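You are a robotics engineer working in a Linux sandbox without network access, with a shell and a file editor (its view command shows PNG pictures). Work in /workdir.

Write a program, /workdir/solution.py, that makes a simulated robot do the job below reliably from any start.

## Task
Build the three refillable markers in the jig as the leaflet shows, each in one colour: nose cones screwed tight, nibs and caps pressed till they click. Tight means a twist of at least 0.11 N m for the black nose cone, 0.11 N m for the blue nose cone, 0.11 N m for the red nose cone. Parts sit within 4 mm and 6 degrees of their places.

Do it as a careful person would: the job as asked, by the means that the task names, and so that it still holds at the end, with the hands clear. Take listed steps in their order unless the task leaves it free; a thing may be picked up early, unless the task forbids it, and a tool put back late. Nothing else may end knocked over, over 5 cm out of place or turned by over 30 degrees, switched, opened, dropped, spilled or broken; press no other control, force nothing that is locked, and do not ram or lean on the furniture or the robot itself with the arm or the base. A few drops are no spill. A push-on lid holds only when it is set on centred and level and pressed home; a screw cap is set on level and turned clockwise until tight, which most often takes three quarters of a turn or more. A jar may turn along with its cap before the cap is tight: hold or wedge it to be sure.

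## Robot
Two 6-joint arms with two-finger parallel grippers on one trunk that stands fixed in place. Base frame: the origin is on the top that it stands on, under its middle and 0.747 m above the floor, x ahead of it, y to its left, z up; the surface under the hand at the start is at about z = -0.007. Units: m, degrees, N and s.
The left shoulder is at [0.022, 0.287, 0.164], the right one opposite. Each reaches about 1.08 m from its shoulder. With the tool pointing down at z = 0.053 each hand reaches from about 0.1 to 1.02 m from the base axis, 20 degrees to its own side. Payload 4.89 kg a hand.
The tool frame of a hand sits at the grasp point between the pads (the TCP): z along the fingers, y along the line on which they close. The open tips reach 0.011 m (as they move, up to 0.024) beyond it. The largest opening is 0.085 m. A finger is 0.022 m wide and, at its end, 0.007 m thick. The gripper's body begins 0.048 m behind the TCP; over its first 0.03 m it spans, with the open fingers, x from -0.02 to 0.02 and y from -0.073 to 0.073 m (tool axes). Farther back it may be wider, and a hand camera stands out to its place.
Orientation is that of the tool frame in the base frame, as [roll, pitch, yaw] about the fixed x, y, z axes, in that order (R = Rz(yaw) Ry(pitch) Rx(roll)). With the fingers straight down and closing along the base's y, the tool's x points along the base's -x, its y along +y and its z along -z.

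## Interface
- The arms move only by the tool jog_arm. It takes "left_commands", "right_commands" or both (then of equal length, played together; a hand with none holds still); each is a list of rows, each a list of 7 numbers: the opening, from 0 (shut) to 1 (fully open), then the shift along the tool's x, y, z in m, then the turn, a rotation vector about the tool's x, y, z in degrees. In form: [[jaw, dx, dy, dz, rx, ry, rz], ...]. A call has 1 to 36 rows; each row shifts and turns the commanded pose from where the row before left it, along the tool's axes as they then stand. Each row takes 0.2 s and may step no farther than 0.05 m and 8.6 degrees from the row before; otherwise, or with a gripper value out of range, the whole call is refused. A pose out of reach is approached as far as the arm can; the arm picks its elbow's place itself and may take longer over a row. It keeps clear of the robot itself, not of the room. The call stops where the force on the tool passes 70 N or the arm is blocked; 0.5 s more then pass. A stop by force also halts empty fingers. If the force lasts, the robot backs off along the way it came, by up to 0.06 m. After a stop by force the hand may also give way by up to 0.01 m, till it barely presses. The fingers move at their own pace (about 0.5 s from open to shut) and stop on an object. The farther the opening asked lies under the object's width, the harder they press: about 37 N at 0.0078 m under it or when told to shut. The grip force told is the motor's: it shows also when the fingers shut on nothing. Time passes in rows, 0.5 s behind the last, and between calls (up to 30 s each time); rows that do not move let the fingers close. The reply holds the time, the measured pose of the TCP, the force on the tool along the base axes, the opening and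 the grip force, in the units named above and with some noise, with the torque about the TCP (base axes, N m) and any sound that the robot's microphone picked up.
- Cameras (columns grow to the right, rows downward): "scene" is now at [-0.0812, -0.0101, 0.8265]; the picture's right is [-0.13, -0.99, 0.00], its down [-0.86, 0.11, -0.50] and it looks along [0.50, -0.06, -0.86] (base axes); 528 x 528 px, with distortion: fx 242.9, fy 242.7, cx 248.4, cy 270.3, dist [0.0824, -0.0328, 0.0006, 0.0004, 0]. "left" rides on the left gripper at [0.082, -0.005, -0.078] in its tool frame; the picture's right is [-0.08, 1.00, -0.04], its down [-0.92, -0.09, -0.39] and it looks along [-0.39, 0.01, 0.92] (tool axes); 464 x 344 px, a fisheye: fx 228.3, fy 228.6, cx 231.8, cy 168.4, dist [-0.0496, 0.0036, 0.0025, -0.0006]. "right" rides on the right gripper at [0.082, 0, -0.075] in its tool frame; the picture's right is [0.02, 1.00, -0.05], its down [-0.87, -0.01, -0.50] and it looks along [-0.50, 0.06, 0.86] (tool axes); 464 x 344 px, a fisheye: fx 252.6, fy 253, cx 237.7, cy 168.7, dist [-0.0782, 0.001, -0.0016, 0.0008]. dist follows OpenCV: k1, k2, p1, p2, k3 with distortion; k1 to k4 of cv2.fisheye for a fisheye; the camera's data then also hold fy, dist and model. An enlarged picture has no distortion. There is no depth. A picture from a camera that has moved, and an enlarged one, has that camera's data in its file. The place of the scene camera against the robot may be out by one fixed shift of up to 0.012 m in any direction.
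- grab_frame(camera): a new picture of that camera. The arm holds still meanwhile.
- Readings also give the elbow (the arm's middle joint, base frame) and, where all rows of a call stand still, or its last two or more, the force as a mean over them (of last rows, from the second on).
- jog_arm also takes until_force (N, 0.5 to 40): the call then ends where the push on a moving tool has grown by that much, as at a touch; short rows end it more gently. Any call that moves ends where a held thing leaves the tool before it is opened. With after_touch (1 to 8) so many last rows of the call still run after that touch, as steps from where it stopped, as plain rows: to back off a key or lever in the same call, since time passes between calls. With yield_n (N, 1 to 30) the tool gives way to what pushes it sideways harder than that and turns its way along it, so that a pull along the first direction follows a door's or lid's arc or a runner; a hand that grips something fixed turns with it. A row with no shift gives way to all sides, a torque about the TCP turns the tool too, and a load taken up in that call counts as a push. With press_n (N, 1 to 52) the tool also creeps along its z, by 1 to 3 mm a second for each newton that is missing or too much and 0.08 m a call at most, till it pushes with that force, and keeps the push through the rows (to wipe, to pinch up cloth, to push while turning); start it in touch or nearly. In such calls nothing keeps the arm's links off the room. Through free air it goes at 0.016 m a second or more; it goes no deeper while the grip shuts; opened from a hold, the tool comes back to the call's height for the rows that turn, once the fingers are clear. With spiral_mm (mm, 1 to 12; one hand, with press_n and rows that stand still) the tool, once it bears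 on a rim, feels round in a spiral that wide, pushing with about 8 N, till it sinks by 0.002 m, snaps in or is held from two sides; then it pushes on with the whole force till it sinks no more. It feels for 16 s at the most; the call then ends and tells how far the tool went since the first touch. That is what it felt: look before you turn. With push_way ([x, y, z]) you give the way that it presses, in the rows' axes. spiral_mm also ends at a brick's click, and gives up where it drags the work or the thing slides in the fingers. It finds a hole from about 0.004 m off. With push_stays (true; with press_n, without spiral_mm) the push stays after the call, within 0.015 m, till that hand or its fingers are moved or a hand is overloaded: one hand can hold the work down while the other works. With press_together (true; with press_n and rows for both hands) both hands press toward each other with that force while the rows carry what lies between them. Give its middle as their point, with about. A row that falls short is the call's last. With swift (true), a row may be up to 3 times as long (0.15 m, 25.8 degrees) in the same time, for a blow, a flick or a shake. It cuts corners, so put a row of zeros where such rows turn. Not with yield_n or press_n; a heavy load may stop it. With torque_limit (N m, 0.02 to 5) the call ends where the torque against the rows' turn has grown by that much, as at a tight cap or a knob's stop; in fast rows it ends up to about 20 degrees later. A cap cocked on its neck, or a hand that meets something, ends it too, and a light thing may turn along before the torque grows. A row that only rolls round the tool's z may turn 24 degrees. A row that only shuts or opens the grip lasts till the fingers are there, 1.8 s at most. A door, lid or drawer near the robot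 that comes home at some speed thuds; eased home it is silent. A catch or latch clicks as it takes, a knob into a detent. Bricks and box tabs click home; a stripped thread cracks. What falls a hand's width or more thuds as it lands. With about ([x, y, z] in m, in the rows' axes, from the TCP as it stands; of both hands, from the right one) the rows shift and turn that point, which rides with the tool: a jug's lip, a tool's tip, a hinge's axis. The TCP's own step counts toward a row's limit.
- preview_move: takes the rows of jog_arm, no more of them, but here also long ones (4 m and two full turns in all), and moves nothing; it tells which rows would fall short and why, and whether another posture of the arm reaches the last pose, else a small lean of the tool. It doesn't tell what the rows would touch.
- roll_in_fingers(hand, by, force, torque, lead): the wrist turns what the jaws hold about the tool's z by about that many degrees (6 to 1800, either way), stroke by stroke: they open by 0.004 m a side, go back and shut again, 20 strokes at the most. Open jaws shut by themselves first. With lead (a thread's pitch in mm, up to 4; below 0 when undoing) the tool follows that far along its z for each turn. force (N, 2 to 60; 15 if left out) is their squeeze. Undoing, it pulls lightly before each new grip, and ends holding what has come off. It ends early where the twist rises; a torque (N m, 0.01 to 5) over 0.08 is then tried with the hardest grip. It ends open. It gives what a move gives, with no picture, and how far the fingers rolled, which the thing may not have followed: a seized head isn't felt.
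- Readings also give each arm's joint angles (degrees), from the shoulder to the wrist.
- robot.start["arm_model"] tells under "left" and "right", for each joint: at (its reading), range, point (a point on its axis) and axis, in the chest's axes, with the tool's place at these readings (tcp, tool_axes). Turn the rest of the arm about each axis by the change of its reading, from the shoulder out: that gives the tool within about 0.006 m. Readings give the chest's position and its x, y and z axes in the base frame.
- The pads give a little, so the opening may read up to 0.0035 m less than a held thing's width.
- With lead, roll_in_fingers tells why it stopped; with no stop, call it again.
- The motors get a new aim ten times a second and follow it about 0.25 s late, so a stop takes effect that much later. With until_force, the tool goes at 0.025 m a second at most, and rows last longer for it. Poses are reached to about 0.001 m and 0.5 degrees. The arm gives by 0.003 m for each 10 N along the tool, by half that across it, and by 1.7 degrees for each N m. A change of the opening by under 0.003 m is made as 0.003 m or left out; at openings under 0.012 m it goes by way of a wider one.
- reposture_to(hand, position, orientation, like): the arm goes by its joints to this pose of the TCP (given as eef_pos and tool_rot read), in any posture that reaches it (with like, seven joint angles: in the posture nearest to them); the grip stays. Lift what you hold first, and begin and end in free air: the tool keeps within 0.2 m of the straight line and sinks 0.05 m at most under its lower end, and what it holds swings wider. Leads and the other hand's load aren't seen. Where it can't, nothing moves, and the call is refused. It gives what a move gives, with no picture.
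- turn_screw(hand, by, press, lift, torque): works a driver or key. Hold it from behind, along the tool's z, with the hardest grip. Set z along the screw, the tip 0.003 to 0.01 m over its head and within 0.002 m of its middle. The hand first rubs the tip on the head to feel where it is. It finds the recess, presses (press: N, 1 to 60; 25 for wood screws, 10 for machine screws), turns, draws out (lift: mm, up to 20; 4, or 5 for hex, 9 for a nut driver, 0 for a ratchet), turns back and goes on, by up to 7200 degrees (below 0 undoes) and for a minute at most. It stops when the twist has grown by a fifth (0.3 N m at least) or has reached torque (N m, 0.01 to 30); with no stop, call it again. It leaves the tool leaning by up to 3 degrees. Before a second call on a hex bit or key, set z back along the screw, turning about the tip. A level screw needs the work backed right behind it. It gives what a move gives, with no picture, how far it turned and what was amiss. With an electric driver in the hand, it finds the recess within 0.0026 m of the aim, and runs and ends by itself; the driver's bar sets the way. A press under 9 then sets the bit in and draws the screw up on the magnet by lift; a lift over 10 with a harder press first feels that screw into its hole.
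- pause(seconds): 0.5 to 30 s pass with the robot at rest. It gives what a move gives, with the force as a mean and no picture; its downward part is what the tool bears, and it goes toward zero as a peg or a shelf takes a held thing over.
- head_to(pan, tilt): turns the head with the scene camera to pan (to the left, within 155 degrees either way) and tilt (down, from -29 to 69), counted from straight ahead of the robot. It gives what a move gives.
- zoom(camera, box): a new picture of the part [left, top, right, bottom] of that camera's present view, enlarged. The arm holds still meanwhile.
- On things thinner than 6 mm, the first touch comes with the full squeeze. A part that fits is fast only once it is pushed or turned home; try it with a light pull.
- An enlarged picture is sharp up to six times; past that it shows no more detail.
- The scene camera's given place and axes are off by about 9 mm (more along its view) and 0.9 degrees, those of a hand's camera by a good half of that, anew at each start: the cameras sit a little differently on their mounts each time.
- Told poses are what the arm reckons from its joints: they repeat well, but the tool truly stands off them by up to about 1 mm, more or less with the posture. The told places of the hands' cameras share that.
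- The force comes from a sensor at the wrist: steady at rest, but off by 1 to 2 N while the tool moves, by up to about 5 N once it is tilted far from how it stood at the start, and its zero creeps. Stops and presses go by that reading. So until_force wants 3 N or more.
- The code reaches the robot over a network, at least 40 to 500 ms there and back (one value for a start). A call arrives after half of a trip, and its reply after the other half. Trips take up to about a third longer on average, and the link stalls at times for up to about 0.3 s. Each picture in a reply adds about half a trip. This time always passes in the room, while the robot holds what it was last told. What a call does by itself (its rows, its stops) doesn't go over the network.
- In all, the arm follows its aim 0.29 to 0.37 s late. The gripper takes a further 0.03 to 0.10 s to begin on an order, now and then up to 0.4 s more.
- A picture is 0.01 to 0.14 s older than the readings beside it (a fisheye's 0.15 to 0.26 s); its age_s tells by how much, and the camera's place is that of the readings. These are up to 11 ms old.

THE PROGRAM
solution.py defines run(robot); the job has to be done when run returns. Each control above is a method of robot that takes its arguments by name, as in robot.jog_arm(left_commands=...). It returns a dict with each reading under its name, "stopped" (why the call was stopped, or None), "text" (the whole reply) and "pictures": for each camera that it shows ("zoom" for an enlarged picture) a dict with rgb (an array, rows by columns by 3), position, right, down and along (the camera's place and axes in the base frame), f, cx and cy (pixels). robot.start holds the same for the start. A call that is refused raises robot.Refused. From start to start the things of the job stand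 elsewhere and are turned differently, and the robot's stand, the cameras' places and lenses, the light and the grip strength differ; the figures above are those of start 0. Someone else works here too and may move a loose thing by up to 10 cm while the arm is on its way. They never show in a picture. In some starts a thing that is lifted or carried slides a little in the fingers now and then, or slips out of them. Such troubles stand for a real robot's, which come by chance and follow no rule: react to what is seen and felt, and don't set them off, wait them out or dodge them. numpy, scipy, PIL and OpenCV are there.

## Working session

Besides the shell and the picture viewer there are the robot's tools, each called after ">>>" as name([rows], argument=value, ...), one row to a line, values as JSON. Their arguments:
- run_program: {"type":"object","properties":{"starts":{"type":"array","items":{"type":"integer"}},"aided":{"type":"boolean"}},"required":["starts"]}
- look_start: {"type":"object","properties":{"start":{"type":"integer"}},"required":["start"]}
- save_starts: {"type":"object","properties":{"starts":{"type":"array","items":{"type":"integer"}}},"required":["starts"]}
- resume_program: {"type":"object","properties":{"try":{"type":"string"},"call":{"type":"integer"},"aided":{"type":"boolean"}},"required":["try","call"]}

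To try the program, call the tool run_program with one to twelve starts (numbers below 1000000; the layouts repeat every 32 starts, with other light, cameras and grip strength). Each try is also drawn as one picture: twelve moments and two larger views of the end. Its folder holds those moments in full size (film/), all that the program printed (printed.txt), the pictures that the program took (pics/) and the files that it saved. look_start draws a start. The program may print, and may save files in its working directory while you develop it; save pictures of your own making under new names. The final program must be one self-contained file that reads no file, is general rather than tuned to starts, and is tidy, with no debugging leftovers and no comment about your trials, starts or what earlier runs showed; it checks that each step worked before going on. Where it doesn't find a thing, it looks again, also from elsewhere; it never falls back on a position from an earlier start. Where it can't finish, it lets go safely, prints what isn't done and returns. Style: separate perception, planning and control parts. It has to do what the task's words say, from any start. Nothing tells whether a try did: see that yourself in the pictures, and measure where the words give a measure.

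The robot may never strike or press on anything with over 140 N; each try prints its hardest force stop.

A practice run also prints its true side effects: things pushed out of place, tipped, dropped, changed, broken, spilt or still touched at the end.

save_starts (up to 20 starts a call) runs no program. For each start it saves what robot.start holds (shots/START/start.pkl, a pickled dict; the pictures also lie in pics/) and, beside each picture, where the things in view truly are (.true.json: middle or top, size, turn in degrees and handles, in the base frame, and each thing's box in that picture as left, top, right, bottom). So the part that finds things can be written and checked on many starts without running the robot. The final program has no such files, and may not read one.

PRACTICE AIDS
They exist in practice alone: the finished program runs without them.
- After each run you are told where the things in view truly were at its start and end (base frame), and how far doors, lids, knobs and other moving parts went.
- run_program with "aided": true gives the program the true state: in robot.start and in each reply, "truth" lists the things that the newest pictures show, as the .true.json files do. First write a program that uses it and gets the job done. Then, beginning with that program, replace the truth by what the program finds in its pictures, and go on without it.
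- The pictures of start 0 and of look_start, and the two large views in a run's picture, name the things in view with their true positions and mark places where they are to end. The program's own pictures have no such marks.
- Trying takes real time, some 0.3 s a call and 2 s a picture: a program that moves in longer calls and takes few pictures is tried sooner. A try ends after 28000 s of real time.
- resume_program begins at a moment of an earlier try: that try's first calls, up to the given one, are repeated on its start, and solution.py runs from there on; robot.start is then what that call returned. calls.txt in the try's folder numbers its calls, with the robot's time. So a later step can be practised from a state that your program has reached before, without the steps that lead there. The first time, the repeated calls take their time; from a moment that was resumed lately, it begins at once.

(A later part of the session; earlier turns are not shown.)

>>> run_program(starts=[63,33,35,36,38,39,40,41,43,44,45,46], aided=true)

```text
start 63: the program ran to its end; ended at 1193 s after 529 calls; force stops 0; side effects: none; picture: runs/036_start63/film.png
truly, at the start (base frame, m): black barrel middle [0.152, 0.169, 0.027], turned 99.0 degrees; black ink cartridge middle [0.301, 0.192, 0.064], turned -149.0 degrees; blue barrel middle [0.133, 0.293, 0.027], turned 99.0 degrees; blue ink cartridge middle [0.281, 0.317, 0.064], turned -103.0 degrees; red barrel middle [0.143, 0.231, 0.027], turned 99.0 degrees; red ink cartridge middle [0.291, 0.255, 0.064], turned 38.0 degrees; black nose cone middle [0.269, -0.363, 0.022], turned 119.0 degrees; black felt nib middle [0.188, -0.376, 0.012], turned -24.0 degrees; black broad cap middle [0.343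, -0.354, 0.021], turned 159.0 degrees; blue nose cone middle [0.377, -0.085, 0.022], turned 161.0 degrees; blue felt nib middle [0.195, -0.258, 0.012], turned -5.0 degrees; blue broad cap middle [0.356, -0.202, 0.021], turned -172.0 degrees; red nose cone middle [0.467, -0.305, 0.022], turned 96.0 degrees; red felt nib middle [0.18, -0.191, 0.012], turned -49.0 degrees; red broad cap middle [0.384, 0.152, 0.021], turned 149.0 degrees; refillable marker leaflet middle [0.508, 0.241, 0.131], turned -81.0 degrees
truly, at the end (base frame, m): black barrel middle [0.276, 0.08, 0.064], turned 14.0 degrees; black ink cartridge middle [0.276, 0.08, 0.072], turned 162.0 degrees; blue barrel middle [0.133, 0.293, 0.027], turned 99.0 degrees; blue ink cartridge middle [0.281, 0.317, 0.064], turned -103.0 degrees; red barrel middle [0.301, -0.073, 0.064], turned 156.0 degrees; red ink cartridge middle [0.301, -0.074, 0.073], turned -29.0 degrees; black nose cone middle [0.276, 0.08, 0.122], turned -88.0 degrees; black broad cap middle [0.276, 0.08, 0.149], turned -55.0 degrees; blue nose cone middle [0.376, -0.087, 0.022], turned -109.0 degrees; blue felt nib middle [0.194, -0.258, 0.012], turned -117.0 degrees; blue broad cap middle [0.354, -0.202, 0.021], turned -171.0 degrees; red nose cone middle [0.301, -0.073, 0.122], turned -65.0 degrees; red felt nib middle [0.301, -0.073, 0.145], turned -3.0 degrees; red broad cap middle [0.301, -0.073, 0.149], turned 66.0 degrees
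188 blue barrel: the fingers cannot get at it
256 blue barrel: the fingers cannot get at it
321 blue barrel: the fingers cannot get at it
332 blue barrel: the fingers cannot get at it
341 blue barrel: the fingers cannot get at it
409 blue barrel: the fingers cannot get at it
425 blue barrel: the fingers cannot get at it
1193 Not done: blue barrel, blue cartridge, blue cone, blue nib, blue cap

start 33: the program ran to its end; ended at 1854 s after 862 calls; force stops 0; side effects: none; picture: runs/036_start33/film.png
truly, at the start (base frame, m): black barrel middle [0.261, 0.273, 0.019], turned 94.0 degrees; black ink cartridge middle [0.404, 0.345, 0.054], turned -145.0 degrees; blue barrel middle [0.257, 0.335, 0.019], turned -86.0 degrees; blue ink cartridge middle [0.412, 0.221, 0.054], turned -109.0 degrees; red barrel middle [0.265, 0.211, 0.019], turned -86.0 degrees; red ink cartridge middle [0.408, 0.283, 0.054], turned 118.0 degrees; black nose cone middle [0.498, -0.31, 0.013], turned -109.0 degrees; black felt nib middle [0.278, -0.34, -0.004], turned 167.0 degrees; black broad cap middle [0.405, -0.11, 0.013], turned 123.0 degrees; blue nose cone middle [0.287, 0.107, 0.013], turned -173.0 degrees; blue felt nib middle [0.425, 0.121, 0.004], turned -69.0 degrees; blue broad cap middle [0.438, -0.334, 0.004], turned 99.0 degrees; red nose cone middle [0.47, -0.036, 0.013], turned 2.0 degrees; red felt nib middle [0.503, -0.249, 0.004], turned 44.0 degrees; red broad cap middle [0.334, -0.266, 0.013], turned 72.0 degrees; refillable marker leaflet middle [0.616, 0.269, 0.123], turned -86.0 degrees
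truly, at the end (base frame, m): black barrel middle [0.378, 0.114, 0.054], turned -87.0 degrees; black ink cartridge middle [0.377, 0.114, 0.063], turned 165.0 degrees; blue barrel middle [0.383, 0.039, 0.054], turned 129.0 degrees; blue ink cartridge middle [0.383, 0.039, 0.063], turned -148.0 degrees; red barrel middle [0.388, -0.037, 0.054], turned 119.0 degrees; red ink cartridge middle [0.389, -0.038, 0.063], turned 53.0 degrees; black nose cone middle [0.378, 0.114, 0.112], turned -95.0 degrees; black broad cap middle [0.378, 0.114, 0.138], turned 33.0 degrees; blue nose cone middle [0.383, 0.039, 0.112], turned -140.0 degrees; blue felt nib middle [0.383, 0.039, 0.134], turned -20.0 degrees; blue broad cap middle [0.383, 0.039, 0.138], turned -42.0 degrees; red nose cone middle [0.388, -0.037, 0.112], turned -43.0 degrees; red felt nib middle [0.388, -0.037, 0.134], turned -20.0 degrees; red broad cap middle [0.388, -0.037, 0.138], turned 42.0 degrees
1014 black cone: the black cone is nowhere to be seen
1364 black nib: the black nib is no longer where it was
1854 All three markers are built.

start 35: the program ran to its end; ended at 1334 s after 632 calls; force stops 0; side effects: none; picture: runs/036_start35/film.png
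truly, at the start (base frame, m): black barrel middle [0.263, 0.299, 0.025], turned -92.0 degrees; black ink cartridge middle [0.413, 0.231, 0.062], turned 53.0 degrees; blue barrel middle [0.259, 0.171, 0.025], turned 88.0 degrees; blue ink cartridge middle [0.412, 0.167, 0.062], turned 95.0 degrees; red barrel middle [0.261, 0.235, 0.025], turned -92.0 degrees; red ink cartridge middle [0.415, 0.295, 0.062], turned 163.0 degrees; black nose cone middle [0.271, -0.106, 0.02], turned 76.0 degrees; black felt nib middle [0.192, -0.216, 0.01], turned 84.0 degrees; black broad cap middle [0.435, 0.132, 0.019], turned -173.0 degrees; blue nose cone middle [0.201, -0.322, 0.02], turned 38.0 degrees; blue felt nib middle [0.477, -0.078, 0.01], turned -175.0 degrees; blue broad cap middle [0.471, -0.225, 0.019], turned 153.0 degrees; red nose cone middle [0.271, -0.328, 0.02], turned 109.0 degrees; red felt nib middle [0.229, -0.209, 0.01], turned -175.0 degrees; red broad cap middle [0.269, -0.033, 0.019], turned 45.0 degrees; refillable marker leaflet middle [0.623, 0.175, 0.129], turned -92.0 degrees
truly, at the end (base frame, m): black barrel middle [0.366, 0.06, 0.062], turned -127.0 degrees; black ink cartridge middle [0.366, 0.06, 0.071], turned -5.0 degrees; blue barrel middle [0.364, -0.018, 0.062], turned 159.0 degrees; blue ink cartridge middle [0.364, -0.018, 0.071], turned 49.0 degrees; red barrel middle [0.362, -0.097, 0.062], turned 119.0 degrees; red ink cartridge middle [0.362, -0.097, 0.071], turned 101.0 degrees; black nose cone middle [0.366, 0.06, 0.121], turned 51.0 degrees; black felt nib middle [0.366, 0.06, 0.144], turned -52.0 degrees; black broad cap middle [0.366, 0.06, 0.149], turned 10.0 degrees; blue nose cone middle [0.364, -0.018, 0.121],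 turned -38.0 degrees; blue felt nib middle [0.364, -0.018, 0.144], turned -174.0 degrees; blue broad cap middle [0.364, -0.018, 0.149], turned 34.0 degrees; red nose cone middle [0.362, -0.097, 0.121], turned 83.0 degrees; red felt nib middle [0.362, -0.097, 0.144], turned -20.0 degrees; red broad cap middle [0.362, -0.097, 0.149], turned -46.0 degrees
1255 black cap: stopped in row 27 (right hand): the held thing left the tool; the commanded pose is now the measure
1334 All three markers are built.

start 36: the program ran to its end; ended at 1470 s after 723 calls; force stops 0; side effects: none; picture: runs/036_start36/film.png
truly, at the start (base frame, m): black barrel middle [0.192, 0.204, 0.02], turned 101.0 degrees; black ink cartridge middle [0.322, 0.291, 0.054], turned -96.0 degrees; blue barrel middle [0.181, 0.264, 0.02], turned -79.0 degrees; blue ink cartridge middle [0.333, 0.232, 0.054], turned -26.0 degrees; red barrel middle [0.204, 0.145, 0.02], turned -79.0 degrees; red ink cartridge middle [0.345, 0.172, 0.054], turned -127.0 degrees; black nose cone middle [0.421, -0.341, 0.014], turned 20.0 degrees; black felt nib middle [0.428, 0.089, 0.005], turned 20.0 degrees; black broad cap middle [0.428, -0.271, 0.014], turned 93.0 degrees; blue nose cone middle [0.295, -0.306, 0.014], turned -37.0 degrees; blue felt nib middle [0.27, -0.105, 0.005], turned 7.0 degrees; blue broad cap middle [0.261, -0.036, 0.014], turned -99.0 degrees; red nose cone middle [0.235, -0.329, 0.014], turned 136.0 degrees; red felt nib middle [0.263, -0.264, 0.005], turned -166.0 degrees; red broad cap middle [0.467, -0.096, 0.014], turned 96.0 degrees; duster middle [0.423, -0.541, 0.012], its own corners [[0.35, -0.602, -0.005], [0.329, -0.503, -0.005], [0.51,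 -0.467, -0.005], [0.458, -0.655, -0.004]], 30% lying open
truly, at the end (base frame, m): black barrel middle [0.325, 0.066, 0.054], turned -78.0 degrees; black ink cartridge middle [0.325, 0.065, 0.063], turned -147.0 degrees; blue barrel middle [0.339, -0.007, 0.054], turned 114.0 degrees; blue ink cartridge middle [0.339, -0.008, 0.063], turned -80.0 degrees; red barrel middle [0.353, -0.08, 0.054], turned 136.0 degrees; red ink cartridge middle [0.354, -0.08, 0.063], turned -158.0 degrees; black nose cone middle [0.325, 0.066, 0.11], turned -30.0 degrees; black felt nib middle [0.325, 0.066, 0.132], turned -164.0 degrees; black broad cap middle [0.325, 0.066, 0.136], turned 52.0 degrees; blue nose cone middle [0.339, -0.007, 0.11], turned -104.0 degrees; blue felt nib middle [0.339, -0.007, 0.132], turned -25.0 degrees; blue broad cap middle [0.339, -0.007, 0.136], turned -20.0 degrees; red nose cone middle [0.353, -0.08, 0.11], turned -86.0 degrees; red felt nib middle [0.353, -0.08, 0.132], turned -11.0 degrees; red broad cap middle [0.353, -0.08, 0.136], turned -29.0 degrees
1470 All three markers are built.

start 38: the program ran to its end; ended at 1696 s after 690 calls; force stops 0; side effects: none; picture: runs/036_start38/film.png
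truly, at the start (base frame, m): black barrel middle [0.146, 0.217, 0.021], turned 104.0 degrees; black ink cartridge middle [0.312, 0.19, 0.059], turned 23.0 degrees; blue barrel middle [0.162, 0.154, 0.021], turned 104.0 degrees; blue ink cartridge middle [0.297, 0.253, 0.059], turned 73.0 degrees; red barrel middle [0.131, 0.28, 0.021], turned 103.0 degrees; red ink cartridge middle [0.282, 0.316, 0.059], turned 108.0 degrees; black nose cone middle [0.388, -0.353, 0.016], turned -166.0 degrees; black felt nib middle [0.337, 0.139, 0.006], turned 173.0 degrees; black broad cap middle [0.477, -0.206, 0.015], turned 117.0 degrees; blue nose cone middle [0.388, 0.007, 0.016], turned -176.0 degrees; blue felt nib middle [0.485, -0.268, 0.006], turned 70.0 degrees; blue broad cap middle [0.296, -0.158, 0.015], turned 174.0 degrees; red nose cone middle [0.421, -0.107, 0.016], turned -24.0 degrees; red felt nib middle [0.388, -0.163, 0.006], turned 159.0 degrees; red broad cap middle [0.244, -0.298, 0.015], turned -97.0 degrees; refillable marker leaflet middle [0.518, 0.223, 0.125], turned -75.0 degrees
truly, at the end (base frame, m): black barrel middle [0.296, 0.073, 0.059], turned -110.0 degrees; black ink cartridge middle [0.296, 0.073, 0.068], turned -16.0 degrees; blue barrel middle [0.315, -0.004, 0.059], turned 144.0 degrees; blue ink cartridge middle [0.315, -0.005, 0.068], turned 23.0 degrees; red barrel middle [0.334, -0.082, 0.059], turned 159.0 degrees; red ink cartridge middle [0.335, -0.083, 0.068], turned 41.0 degrees; black nose cone middle [0.296, 0.073, 0.119], turned 133.0 degrees; black felt nib middle [0.296, 0.073, 0.142], turned 56.0 degrees; black broad cap middle [0.296, 0.073, 0.147], turned 69.0 degrees; blue nose cone middle [0.315, -0.004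, 0.119], turned 123.0 degrees; blue felt nib middle [0.315, -0.004, 0.142], turned -4.0 degrees; blue broad cap middle [0.315, -0.004, 0.147], turned 11.0 degrees; red nose cone middle [0.334, -0.082, 0.119], turned 6.0 degrees; red felt nib middle [0.334, -0.082, 0.142], turned 0.0 degrees; red broad cap middle [0.334, -0.082, 0.147], turned 20.0 degrees
1696 All three markers are built.

start 39: the program ran to its end; ended at 1837 s after 752 calls; force stops 0; side effects: none; picture: runs/036_start39/film.png
truly, at the start (base frame, m): black barrel middle [0.258, 0.289, 0.023], turned 86.0 degrees; black ink cartridge middle [0.408, 0.34, 0.058], turned -130.0 degrees; blue barrel middle [0.262, 0.35, 0.023], turned -94.0 degrees; blue ink cartridge middle [0.399, 0.218, 0.058], turned 18.0 degrees; red barrel middle [0.254, 0.228, 0.023], turned -94.0 degrees; red ink cartridge middle [0.403, 0.279, 0.058], turned 80.0 degrees; black nose cone middle [0.344, -0.374, 0.009], turned 54.0 degrees; black felt nib middle [0.478, -0.218, 0.0], turned 171.0 degrees; black broad cap middle [0.338, -0.258, 0.017], turned 117.0 degrees; blue nose cone middle [0.119, -0.212, 0.009], turned 160.0 degrees; blue felt nib middle [0.407, 0.097, 0.008], turned -4.0 degrees; blue broad cap middle [0.143, -0.154, 0.013], turned 160.0 degrees; red nose cone middle [0.426, -0.141, 0.018], turned 153.0 degrees; red felt nib middle [0.272, -0.235, 0.008], turned -25.0 degrees; red broad cap middle [0.411, 0.022, 0.017], turned 149.0 degrees; refillable marker leaflet middle [0.61, 0.232, 0.128], turned -93.0 degrees
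truly, at the end (base frame, m): black barrel middle [0.351, 0.118, 0.058], turned 60.0 degrees; black ink cartridge middle [0.351, 0.117, 0.067], turned 160.0 degrees; blue barrel middle [0.346, 0.043, 0.058], turned 120.0 degrees; blue ink cartridge middle [0.345, 0.042, 0.067], turned -31.0 degrees; red barrel middle [0.341, -0.033, 0.058], turned 120.0 degrees; red ink cartridge middle [0.341, -0.034, 0.067], turned 13.0 degrees; black nose cone middle [0.351, 0.118, 0.115], turned -129.0 degrees; black felt nib middle [0.351, 0.118, 0.137], turned 36.0 degrees; black broad cap middle [0.351, 0.118, 0.141], turned 10.0 degrees; blue nose cone middle [0.346, 0.043, 0.115], turned -171.0 degrees; blue felt nib middle [0.346, 0.043, 0.137], turned -16.0 degrees; blue broad cap middle [0.346, 0.043, 0.141], turned -40.0 degrees; red nose cone middle [0.341, -0.033, 0.115], turned 13.0 degrees; red felt nib middle [0.341, -0.033, 0.137], turned -45.0 degrees; red broad cap middle [0.341, -0.033, 0.141], turned -74.0 degrees
1370 blue nib: the blue nib is no longer where it was
1837 All three markers are built.

start 40: the program ran to its end; ended at 1840 s after 757 calls; force stops 0; side effects: none; picture: runs/036_start40/film.png
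truly, at the start (base frame, m): black barrel middle [0.278, 0.224, 0.022], turned 89.0 degrees; black ink cartridge middle [0.43, 0.158, 0.059], turned -114.0 degrees; blue barrel middle [0.277, 0.16, 0.022], turned -91.0 degrees; blue ink cartridge middle [0.429, 0.094, 0.059], turned 157.0 degrees; red barrel middle [0.276, 0.096, 0.022], turned -91.0 degrees; red ink cartridge middle [0.431, 0.223, 0.059], turned 126.0 degrees; black nose cone middle [0.454, -0.265, 0.017], turned -52.0 degrees; black felt nib middle [0.315, -0.459, 0.007], turned 14.0 degrees; black broad cap middle [0.419, -0.387, 0.016], turned -32.0 degrees; blue nose cone middle [0.269, -0.458, 0.017], turned -146.0 degrees; blue felt nib middle [0.324, -0.321, 0.007], turned -3.0 degrees; blue broad cap middle [0.629, -0.28, 0.007], turned 15.0 degrees; red nose cone middle [0.206, -0.353, 0.017], turned 3.0 degrees; red felt nib middle [0.385, -0.358, 0.007], turned -10.0 degrees; red broad cap middle [0.257, -0.32, 0.016], turned 39.0 degrees; marker jig middle [0.378, -0.093, 0.023], turned -91.0 degrees
truly, at the end (base frame, m): black barrel middle [0.386, -0.014, 0.059], turned -95.0 degrees; black ink cartridge middle [0.387, -0.014, 0.068], turned -152.0 degrees; blue barrel middle [0.385, -0.093, 0.059], turned 115.0 degrees; blue ink cartridge middle [0.386, -0.094, 0.068], turned 128.0 degrees; red barrel middle [0.384, -0.172, 0.059], turned 119.0 degrees; red ink cartridge middle [0.385, -0.172, 0.068], turned 71.0 degrees; black nose cone middle [0.386, -0.014, 0.119], turned 12.0 degrees; black felt nib middle [0.386, -0.014, 0.141], turned 48.0 degrees; black broad cap middle [0.386, -0.014, 0.146], turned 52.0 degrees; blue nose cone middle [0.385, -0.093, 0.119], turned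 76.0 degrees; blue felt nib middle [0.385, -0.093, 0.141], turned -42.0 degrees; blue broad cap middle [0.385, -0.093, 0.146], turned 73.0 degrees; red nose cone middle [0.384, -0.172, 0.119], turned -81.0 degrees; red felt nib middle [0.384, -0.172, 0.141], turned 7.0 degrees; red broad cap middle [0.384, -0.172, 0.146], turned -13.0 degrees
1840 All three markers are built.

start 41: the program ran to its end; ended at 1555 s after 721 calls; force stops 0; side effects: none; picture: runs/036_start41/film.png
truly, at the start (base frame, m): black barrel middle [0.205, 0.183, 0.021], turned 100.0 degrees; black ink cartridge middle [0.34, 0.272, 0.057], turned 179.0 degrees; blue barrel middle [0.193, 0.245, 0.021], turned 100.0 degrees; blue ink cartridge middle [0.351, 0.21, 0.057], turned 38.0 degrees; red barrel middle [0.182, 0.306, 0.021], turned 100.0 degrees; red ink cartridge middle [0.329, 0.333, 0.057], turned -178.0 degrees; black nose cone middle [0.391, -0.134, 0.015], turned -78.0 degrees; black felt nib middle [0.399, -0.01, 0.006], turned 77.0 degrees; black broad cap middle [0.276, -0.122, 0.015], turned 137.0 degrees; blue nose cone middle [0.233, 0.001, 0.015], turned 132.0 degrees; blue felt nib middle [0.191, -0.185, -0.003], turned -160.0 degrees; blue broad cap middle [0.459, -0.394, 0.006], turned 93.0 degrees; red nose cone middle [0.316, -0.12, 0.015], turned 137.0 degrees; red felt nib middle [0.515, -0.037, -0.003], turned 30.0 degrees; red broad cap middle [0.422, -0.25, 0.015], turned 122.0 degrees; refillable marker leaflet middle [0.558, 0.273, 0.125], turned -80.0 degrees
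truly, at the end (base frame, m): black barrel middle [0.33, 0.098, 0.057], turned -94.0 degrees; black ink cartridge middle [0.331, 0.098, 0.065], turned 132.0 degrees; blue barrel middle [0.344, 0.022, 0.057], turned 174.0 degrees; blue ink cartridge middle [0.343, 0.023, 0.065], turned 0.0 degrees; red barrel middle [0.358, -0.053, 0.057], turned -31.0 degrees; red ink cartridge middle [0.358, -0.054, 0.065], turned 108.0 degrees; black nose cone middle [0.33, 0.098, 0.114], turned 162.0 degrees; black felt nib middle [0.33, 0.098, 0.137], turned -4.0 degrees; black broad cap middle [0.33, 0.098, 0.141], turned 62.0 degrees; blue nose cone middle [0.344, 0.022, 0.114], turned 150.0 degrees; blue felt nib middle [0.344, 0.022, 0.137], turned -26.0 degrees; blue broad cap middle [0.344, 0.022, 0.141], turned 133.0 degrees; red nose cone middle [0.358, -0.053, 0.114], turned 155.0 degrees; red felt nib middle [0.358, -0.053, 0.137], turned -46.0 degrees; red broad cap middle [0.358, -0.053, 0.141], turned -74.0 degrees
1555 All three markers are built.

start 43: the program ran to its end; ended at 1536 s after 707 calls; force stops 0; side effects: none; picture: runs/036_start43/film.png
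truly, at the start (base frame, m): black barrel middle [0.253, 0.116, 0.019], turned -94.0 degrees; black ink cartridge middle [0.399, 0.106, 0.055], turned -84.0 degrees; blue barrel middle [0.257, 0.177, 0.019], turned -94.0 degrees; blue ink cartridge middle [0.407, 0.228, 0.055], turned -148.0 degrees; red barrel middle [0.261, 0.238, 0.019], turned 86.0 degrees; red ink cartridge middle [0.403, 0.167, 0.055], turned -103.0 degrees; black nose cone middle [0.253, -0.41, 0.014], turned 161.0 degrees; black felt nib middle [0.366, -0.342, 0.005], turned 122.0 degrees; black broad cap middle [0.455, -0.458, 0.005], turned 89.0 degrees; blue nose cone middle [0.272, -0.284, 0.014], turned 80.0 degrees; blue felt nib middle [0.393, -0.398, 0.005], turned 155.0 degrees; blue broad cap middle [0.366, -0.235, 0.013], turned 28.0 degrees; red nose cone middle [0.27, -0.18, 0.014], turned 76.0 degrees; red felt nib middle [0.262, -0.366, 0.005], turned -67.0 degrees; red broad cap middle [0.438, -0.158, 0.013], turned 154.0 degrees; refillable marker leaflet middle [0.606, 0.097, 0.124], turned -93.0 degrees
truly, at the end (base frame, m): black barrel middle [0.352, 0.006, 0.055], turned -126.0 degrees; black ink cartridge middle [0.352, 0.005, 0.063], turned -128.0 degrees; blue barrel middle [0.347, -0.07, 0.055], turned 134.0 degrees; blue ink cartridge middle [0.347, -0.07, 0.063], turned 173.0 degrees; red barrel middle [0.341, -0.145, 0.055], turned 150.0 degrees; red ink cartridge middle [0.342, -0.146, 0.063], turned -159.0 degrees; black nose cone middle [0.352, 0.006, 0.112], turned -21.0 degrees; black felt nib middle [0.352, 0.006, 0.133], turned 51.0 degrees; black broad cap middle [0.352, 0.006, 0.138], turned 80.0 degrees; blue nose cone middle [0.347, -0.07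, 0.112], turned -30.0 degrees; blue felt nib middle [0.347, -0.07, 0.133], turned -30.0 degrees; blue broad cap middle [0.347, -0.07, 0.138], turned -32.0 degrees; red nose cone middle [0.341, -0.145, 0.112], turned -88.0 degrees; red felt nib middle [0.341, -0.145, 0.133], turned 2.0 degrees; red broad cap middle [0.341, -0.145, 0.138], turned -74.0 degrees
1536 All three markers are built.

start 44: the program ran to its end; ended at 1610 s after 718 calls; force stops 0; side effects: none; picture: runs/036_start44/film.png
truly, at the start (base frame, m): black barrel middle [0.261, 0.315, 0.018], turned 88.0 degrees; black ink cartridge middle [0.408, 0.369, 0.053], turned -117.0 degrees; blue barrel middle [0.258, 0.254, 0.018], turned 88.0 degrees; blue ink cartridge middle [0.403, 0.248, 0.053], turned 90.0 degrees; red barrel middle [0.263, 0.375, 0.018], turned 88.0 degrees; red ink cartridge middle [0.406, 0.308, 0.053], turned -156.0 degrees; black nose cone middle [0.467, -0.194, 0.013], turned 153.0 degrees; black felt nib middle [0.224, -0.208, 0.004], turned 91.0 degrees; black broad cap middle [0.479, 0.083, 0.012], turned 101.0 degrees; blue nose cone middle [0.273, 0.114, 0.013], turned 41.0 degrees; blue felt nib middle [0.459, -0.118, 0.004], turned 3.0 degrees; blue broad cap middle [0.435, -0.027, 0.012], turned 18.0 degrees; red nose cone middle [0.203, -0.31, 0.004], turned -25.0 degrees; red felt nib middle [0.399, -0.113, 0.004], turned 24.0 degrees; red broad cap middle [0.599, -0.112, 0.004], turned -18.0 degrees; refillable marker leaflet middle [0.618, 0.26, 0.123], turned -92.0 degrees
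truly, at the end (base frame, m): black barrel middle [0.358, 0.147, 0.053], turned -94.0 degrees; black ink cartridge middle [0.359, 0.147, 0.062], turned -164.0 degrees; blue barrel middle [0.355, 0.072, 0.053], turned 94.0 degrees; blue ink cartridge middle [0.355, 0.071, 0.062], turned 45.0 degrees; red barrel middle [0.351, -0.003, 0.053], turned 1.0 degrees; red ink cartridge middle [0.352, -0.003, 0.062], turned 131.0 degrees; black nose cone middle [0.358, 0.147, 0.11], turned -54.0 degrees; black broad cap middle [0.358, 0.147, 0.136], turned 123.0 degrees; blue nose cone middle [0.355, 0.072, 0.11], turned 118.0 degrees; blue felt nib middle [0.355, 0.072, 0.131], turned 58.0 degrees; blue broad cap middle [0.355, 0.072, 0.135], turned 8.0 degrees; red nose cone middle [0.351, -0.003, 0.11], turned 19.0 degrees; red felt nib middle [0.351, -0.003, 0.131], turned 162.0 degrees; red broad cap middle [0.351, -0.003, 0.136], turned 135.0 degrees
1610 All three markers are built.

start 45: the program ran to its end; ended at 1655 s after 766 calls; force stops 0; side effects: none; picture: runs/036_start45/film.png
truly, at the start (base frame, m): black barrel middle [0.178, 0.161, 0.021], turned 101.0 degrees; black ink cartridge middle [0.296, 0.309, 0.056], turned -148.0 degrees; blue barrel middle [0.166, 0.221, 0.021], turned -79.0 degrees; blue ink cartridge middle [0.32, 0.19, 0.056], turned 45.0 degrees; red barrel middle [0.154, 0.28, 0.021], turned 101.0 degrees; red ink cartridge middle [0.308, 0.249, 0.056], turned 173.0 degrees; black nose cone middle [0.252, -0.395, 0.008], turned 150.0 degrees; black felt nib middle [0.443, -0.183, 0.007], turned -167.0 degrees; black broad cap middle [0.216, -0.334, 0.015], turned 100.0 degrees; blue nose cone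 middle [0.25, -0.242, 0.016], turned 21.0 degrees; blue felt nib middle [0.262, -0.285, 0.007], turned 127.0 degrees; blue broad cap middle [0.405, -0.061, 0.016], turned 86.0 degrees; red nose cone middle [0.36, -0.413, 0.008], turned 91.0 degrees; red felt nib middle [0.474, -0.341, -0.001], turned -80.0 degrees; red broad cap middle [0.412, 0.165, 0.015], turned 89.0 degrees; refillable marker leaflet middle [0.526, 0.254, 0.126], turned -79.0 degrees
truly, at the end (base frame, m): black barrel middle [0.3, 0.081, 0.056], turned 75.0 degrees; black ink cartridge middle [0.301, 0.08, 0.065], turned 145.0 degrees; blue barrel middle [0.315, 0.008, 0.056], turned -94.0 degrees; blue ink cartridge middle [0.316, 0.007, 0.065], turned -8.0 degrees; red barrel middle [0.33, -0.065, 0.056], turned 172.0 degrees; red ink cartridge middle [0.33, -0.066, 0.065], turned 117.0 degrees; black nose cone middle [0.3, 0.081, 0.113], turned -178.0 degrees; black felt nib middle [0.3, 0.081, 0.134], turned -76.0 degrees; black broad cap middle [0.3, 0.081, 0.138], turned 80.0 degrees; blue nose cone middle [0.315, 0.008, 0.113], turned 168.0 degrees; blue felt nib middle [0.315, 0.008, 0.134], turned 4.0 degrees; blue broad cap middle [0.315, 0.008, 0.138], turned -13.0 degrees; red nose cone middle [0.33, -0.065, 0.113], turned -158.0 degrees; red felt nib middle [0.33, -0.065, 0.134], turned -2.0 degrees; red broad cap middle [0.33, -0.065, 0.138], turned 26.0 degrees
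1244 black nib: stopped in row 6 (right hand): the held thing left the tool; the commanded pose is now the measured
1655 All three markers are built.

start 46: the program ran to its end; ended at 1455 s after 655 calls; force stops 0; side effects: none; picture: runs/036_start46/film.png
truly, at the start (base frame, m): black barrel middle [0.241, 0.095, 0.021], turned 97.0 degrees; black ink cartridge middle [0.373, 0.237, 0.056], turned 43.0 degrees; blue barrel middle [0.225, 0.218, 0.021], turned -83.0 degrees; blue ink cartridge middle [0.381, 0.176, 0.056], turned 54.0 degrees; red barrel middle [0.233, 0.157, 0.021], turned -83.0 degrees; red ink cartridge middle [0.389, 0.114, 0.056], turned 171.0 degrees; black nose cone middle [0.414, -0.415, 0.015], turned 105.0 degrees; black felt nib middle [0.407, -0.258, 0.006], turned -86.0 degrees; black broad cap middle [0.506, -0.162, 0.014], turned 35.0 degrees; blue nose cone middle [0.453, -0.157, 0.015], turned 39.0 degrees; blue felt nib middle [0.322, -0.382, 0.006], turned 14.0 degrees; blue broad cap middle [0.431, -0.344, 0.014], turned 47.0 degrees; red nose cone middle [0.267, 0.027, 0.015], turned -54.0 degrees; red felt nib middle [0.34, -0.429, 0.006], turned 21.0 degrees; red broad cap middle [0.471, -0.11, 0.014], turned 152.0 degrees; refillable marker leaflet middle [0.589, 0.186, 0.125], turned -82.0 degrees
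truly, at the end (base frame, m): black barrel middle [0.361, 0.004, 0.056], turned -118.0 degrees; black ink cartridge middle [0.362, 0.003, 0.065], turned -6.0 degrees; blue barrel middle [0.371, -0.073, 0.056], turned 118.0 degrees; blue ink cartridge middle [0.371, -0.073, 0.065], turned 7.0 degrees; red barrel middle [0.381, -0.149, 0.056], turned 121.0 degrees; red ink cartridge middle [0.381, -0.149, 0.065], turned 126.0 degrees; black nose cone middle [0.361, 0.004, 0.114], turned 20.0 degrees; black felt nib middle [0.361, 0.004, 0.136], turned 54.0 degrees; black broad cap middle [0.361, 0.004, 0.141], turned 25.0 degrees; blue nose cone middle [0.371, -0.073, 0.114], turned -38.0 degrees; blue felt nib middle [0.371, -0.073, 0.136], turned -9.0 degrees; blue broad cap middle [0.371, -0.073, 0.141], turned -24.0 degrees; red nose cone middle [0.381, -0.149, 0.114], turned 172.0 degrees; red felt nib middle [0.381, -0.149, 0.136], turned 1.0 degrees; red broad cap middle [0.381, -0.149, 0.141], turned 45.0 degrees
1455 All three markers are built.
```

```bash
cd /workdir && grep -lE "leant|out of reach" runs/036_*/log.txt; grep -hE "leant|out of reach" runs/036_*/log.txt | cut -c1-250; grep -n "blue barrel" runs/036_start63/log.txt | head -20 | cut -c1-220; cat dev/mock.py | head -60; cat dev/rep.py | head -50
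```

```text
55:  73.5 #42      best_set blue cartridge 1.18 [0.281 0.317 0.064] blue barrel 1.16 [0.132 0.293 0.027]
114: 168.3 #71   > inspect <blue barrel [0.1323 0.2933 0.0269] ax[-0.99 -0.16 -0.  ] err[-0.7  0.3 -0.1] tilt90>
118: 181.3 #74       locate [0.8222 <blue barrel [0.1327 0.293  0.0265] ax[-0.99 -0.16 -0.  ] err[-0.3 -0.  -0.5] tilt90>]
121: 188.5 #76       locate [0.801 <blue barrel [0.1326 0.2939 0.0264] ax[-0.99 -0.16 -0.  ] err[-0.4  0.9 -0.6] tilt90>]
122: 188.5 #76   < inspect [<blue barrel [0.1326 0.2939 0.0264] ax[-0.99 -0.16 -0.  ] err[-0.4  0.9 -0.6] tilt90> [pic29 pic30]] cpu2.5
123: 188.5 #76   > make_room <blue barrel [0.1326 0.2939 0.0264] ax[-0.99 -0.16 -0.  ] err[-0.4  0.9 -0.6] tilt90>
126: 188.5 #76  PRINT blue barrel: the fingers cannot get at it
180: 241.2 #104   > inspect <blue barrel [0.1326 0.2939 0.0264] ax[-0.99 -0.16 -0.  ] err[-0.4  0.9 -0.6] tilt90>
183: 247.9 #106       locate [0.8547 <blue barrel [0.1325 0.2929 0.0263] ax[-0.99 -0.16 -0.  ] err[-0.5 -0.1 -0.7] tilt90>]
186: 255.5 #108       locate [0.7555 <blue barrel [0.1325 0.294  0.0264] ax[-0.99 -0.15 -0.  ] err[-0.5  1.  -0.6] tilt90>]
187: 255.5 #108   < inspect [<blue barrel [0.1325 0.294  0.0264] ax[-0.99 -0.15 -0.  ] err[-0.5  1.  -0.6] tilt90> [pic38 pic39]] cpu1.6
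188: 255.5 #108   > make_room <blue barrel [0.1325 0.294  0.0264] ax[-0.99 -0.15 -0.  ] err[-0.5  1.  -0.6] tilt90>
191: 255.5 #108  PRINT blue barrel: the fingers cannot get at it
220: 289.6 #124      best_set blue barrel 1.23 [0.132 0.293 0.027] blue cartridge 1.14 [0.281 0.317 0.064]
226: 289.6 #124   > inspect <blue barrel [0.1324 0.2929 0.0268] ax[-0.99 -0.16 -0.  ] err[-0.6 -0.1 -0.2] tilt90>
229: 315.0 #126       locate [0.8334 <blue barrel [0.1327 0.2928 0.0265] ax[-0.99 -0.15 -0.  ] err[-0.3 -0.2 -0.5] tilt90>]
232: 321.3 #128       locate [0.7113 <blue barrel [0.1334 0.2939 0.0265] ax[-0.99 -0.16 -0.  ] err[ 0.4  0.9 -0.5] tilt90>]
233: 321.3 #128   < inspect [<blue barrel [0.1334 0.2939 0.0265] ax[-0.99 -0.16 -0.  ] err[ 0.4  0.9 -0.5] tilt90> [pic49 pic50]] cpu1.7
234: 321.3 #128   > make_room <blue barrel [0.1334 0.2939 0.0265] ax[-0.99 -0.16 -0.  ] err[ 0.4  0.9 -0.5] tilt90>
237: 321.3 #128  PRINT blue barrel: the fingers cannot get at it
# kinematic stand-in for the robot: only for finding coding errors
import sys,os,pickle,json,glob
S=int(sys.argv[1]); TR=float(sys.argv[2]) if len(sys.argv)>2 else 0
os.makedirs(f'/tmp/w{S}',exist_ok=True); os.chdir(f'/tmp/w{S}'); open('log.txt','w')
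exec(compile(open('/workdir/solution.py').read(),'/workdir/solution.py','exec'))
rng=np.random.default_rng(S+int(sys.argv[3]) if len(sys.argv)>3 else S)
class Mock:
    class Refused(Exception): pass
    def __init__(s):
        s.start=pickle.load(open(f'/workdir/shots/{S}/start.pkl','rb')); W=pickle.load(open('/workdir/dev/worlds.pkl','rb'))[S]
        s.jig=Jig(**W['jig']); s.B=Board(s.jig.frame,s.jig.scale); s.P={p.name:p for p in (Part(*x) for x in W['parts'])}; s.LF=W['LF']
        s.T={h:pose(s.start[h+'_eef_pos'],Rotation.from_euler('xyz',s.start[h+'_tool_rot'],degrees=True).as_matrix()) for h in HANDS}
        s.M={h:np.linalg.inv(s.T[h])@frame_of(s.start['pictures'][h]) for h in HANDS}; s.w={h:0.085 for h in HANDS}; s.held={h:None for h in HANDS}; s.t=0; s.neck=None; s.home=set()
    def rd(s,stopped=None,heard=None):
        r=dict(stopped=stopped,time_s=round(s.t,1),text=stopped or '',pictures={})
        if heard: r['heard']=heard
        for h in HANDS: r.update({h+'_eef_pos':s.T[h][:3,3].round(4).tolist(),h+'_tool_rot':Rotation.from_matrix(s.T[h][:3,:3]).as_euler('xyz',degrees=True).round(1).tolist(),h+'_ft_force':[0,0,0],h+'_ft_torque':[0,0,0],h+'_gripper_width':round(s.w[h],4),h+'_finger_force':37 if s.held[h] else 0,h+'_joint angles':[0]*7})
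        return r
    def head_to(s,**k): return s.rd()
    def pause(s,**k): return s.rd()
    def grab_frame(s,camera): return dict(pictures=s.start['pictures'])
    def z(s,p,h): return s.jig.floor(p.colour)[2]+h*p.scale/1000
    def on(s,p): return norm((p.foot-s.jig.floor(p.colour))[:2])<0.003 and p.lean<8
    def ground(s,p,c):
        for _ in range(200):
            x=c+rng.normal(0,0.06,3); q=p.placed(np.r_[x[:2],s.B.levels_near(x)[0]+p.radius],direction(rng.uniform(0,360)))
            if abs(s.B.beyond_edge(x))>p.length/2+.01 and gap_to(s.B.racks()+s.jig.solids()+leaflet_solids(s.LF)+POST+solids_of(o for o in s.P.values() if o.name!=p.name),q.surface())>0.003: return q
        return q
    def jog_arm(s,**k):
        h='left' if 'left_commands' in k else 'right'; rows=k[h+'_commands']; assert 1<=len(rows)<=36; s.t+=0.9; json.dumps(k); F=k.get('until_force',0)+(k.get('press_n',0)>50)*52; assert k.get('until_force',0)<=40
        for r in rows:
            assert 0<=r[0]<=1 and norm(np.array(r[1:4]))<=0.05 and norm(np.array(r[4:]))<=(24 if not any(r[1:6]) else 8.6),r
            s.t+=0.2; T=s.T[h]=s.T[h]@pose(r[1:4],turn_by(np.radians(r[4:]))); w=r[0]*0.085; tip=apply(T,(0,0,0.018)); H=s.held[h]
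            if s.neck:
                if w>s.w[h]: s.neck=None
                else:
                    p=s.P[s.neck]; d=min(r[6]/360*0.002,p.foot[2]-s.z(p,90.2)); s.P[p.name]=p.moved(pose(-UP*d,np.eye(3))); s.T[h]=shifted(T,-UP*d)
                    if r[6]>0 and d<1e-6: return s.rd('the torque grew')
                    continue
            if H and w>s.w[h]:
                p=s.P[H.name]; s.held[h]=H=None
                if s.on(p): s.P[p.name]=replace(p,axis=UP,foot=np.r_[s.jig.floor(p.colour)[:2],s.z(p,0) if p.kind=='barrel' else p.foot[2]])
            if not H:
                was,s.w[h]=s.w[h],w
                for p in s.P.values():
                    if gap_to(p.solids(),tip[None])<0.002:
                        W=p.length if abs(p.axis@T[:3,1])>0.7 else 2*p.radius
                        if p.kind=='cone' and s.on(p) and tip[2]>p.at(0.027)[2]:
                            if w<0.02<was: s.neck=p.name; s.w[h]=0.02
                        elif w<W<=was+1e-4: s.held[h]=p.moved(np.linalg.inv(T)); s.w[h]=W
                    if w<0.002 and s.on(p) and norm((tip-p.top)[:2])<0.008 and (F or k.get('press_n')):
                        d=p.top[2]-(T[2,3]-tip_reach(0))
                        if d>0:
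                            m=min(d,p.foot[2]-s.z(p,STEPS[p.kind].seat)) if F>(30 if p.kind=='cap' else 10) else 0; s.P[p.name]=p.moved(pose(-UP*m,np.eye(3)))
                            if m<d: s.T[h]=shifted(T,UP*(d-m)); return s.rd('force changed','snap' if p.kind!='cartridge' and s.P[p.name].foot[2]<s.z(p,STEPS[p.kind].seat)+1e-5 else None)
                    if w>0.01 and not s.on(p) and p.kind not in('barrel','cartridge') and 0.04<norm(tip-p.centre)<0.2 and rng.random()<TR/10: builtins.print('MOVED',p.name); s.P[p.name]=s.ground(p,p.centre)
            else:
                p=s.P[H.name]=H.moved(T)
                if F and s.on(p):
                    d=s.z(p,dict(barrel=0,cartridge=93 if F<10 else 5.2,cone=97,nib=118,cap=119)[p.kind])-p.foot[2]
exec(open('/workdir/dev/lib.py').read())
def recs(d):
    f=open(d+'/pics.pkl','rb'); R=[]
    while 1:
        try: r=pickle.load(f)
        except Exception: break
        r['dir']=d; R.append(r)
    return R
_ST={}
class _Rob:
    Refused=KeyError
    def __init__(s,d): s.start=_ST.get(d) or _ST.setdefault(d,pickle.load(open(d+'/start.pkl','rb')))
def restore(r):
    b=Builder(_Rob(r['dir'])); s=r['state']; n=b.bench; P=lambda x:x and Part(*x)
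    for h,(tool,w,held,fix,mount,op) in s['arms'].items():
        a=b.cell.arms[h]; a.readings.update({h+'_eef_pos':tool[:3,3],h+'_tool_rot':Rotation.from_matrix(tool[:3,:3]).as_euler('xyz',degrees=True),h+'_gripper_width':w,h+'_finger_force':37*bool(held)}); a.held=P(held); a.camera.fix=fix; a.opening=op
    n.jig=s['jig'] and Jig(**s['jig']); n.board=s['board'] and Board(**s['board']); n.leaflet=[Solid(**x) for x in s['leaflet']]; n.cloths=[Solid(**x) for x in s['cloths']]
    n.loose={p.name:p for p in map(P,s['loose'])}; n.heights={c:dict(h) for c,h in s['heights'].items()} if 'heights' in s else {c:{x[0]:n.height_of(P(x)) for x in m} for c,m in s['markers'].items()}; n.axes=dict(s.get('axes',n.axes)); n.unseen=[]
    return b
def picture(r,b=None):
    b=b or restore(r); raw=cv2.imdecode(r['rgb'],1)
    return Picture(cv2.GaussianBlur(raw.astype(np.float32),(0,0),0.7),r['frame'],r['f'],r['middle'],r['point'],r['carrier'],b.cell.blockers())
def sheet(ims,out,cols=6,size=260):
    T=[]
    for im,t in ims:
        im=cv2.resize(im,(size,size),interpolation=cv2.INTER_AREA)
        for i,l in enumerate(t.split('\n')): cv2.putText(im,l,(2,12+13*i),0,0.42,(0,0,0),3); cv2.putText(im,l,(2,12+13*i),0,0.42,(0,255,255),1)
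        T.append(im)
    while len(T)%cols: T.append(T[0]*0)
    cv2.imwrite(out,np.vstack([np.hstack(T[i:i+cols]) for i in range(0,len(T),cols)]))
def lab(r): return r['dir'].split('start')[1]+':%d'%r['n']
def allrecs(pat): return [r for d in sorted(glob.glob('/workdir/runs/'+pat+'_*')) for r in recs(d)]
```

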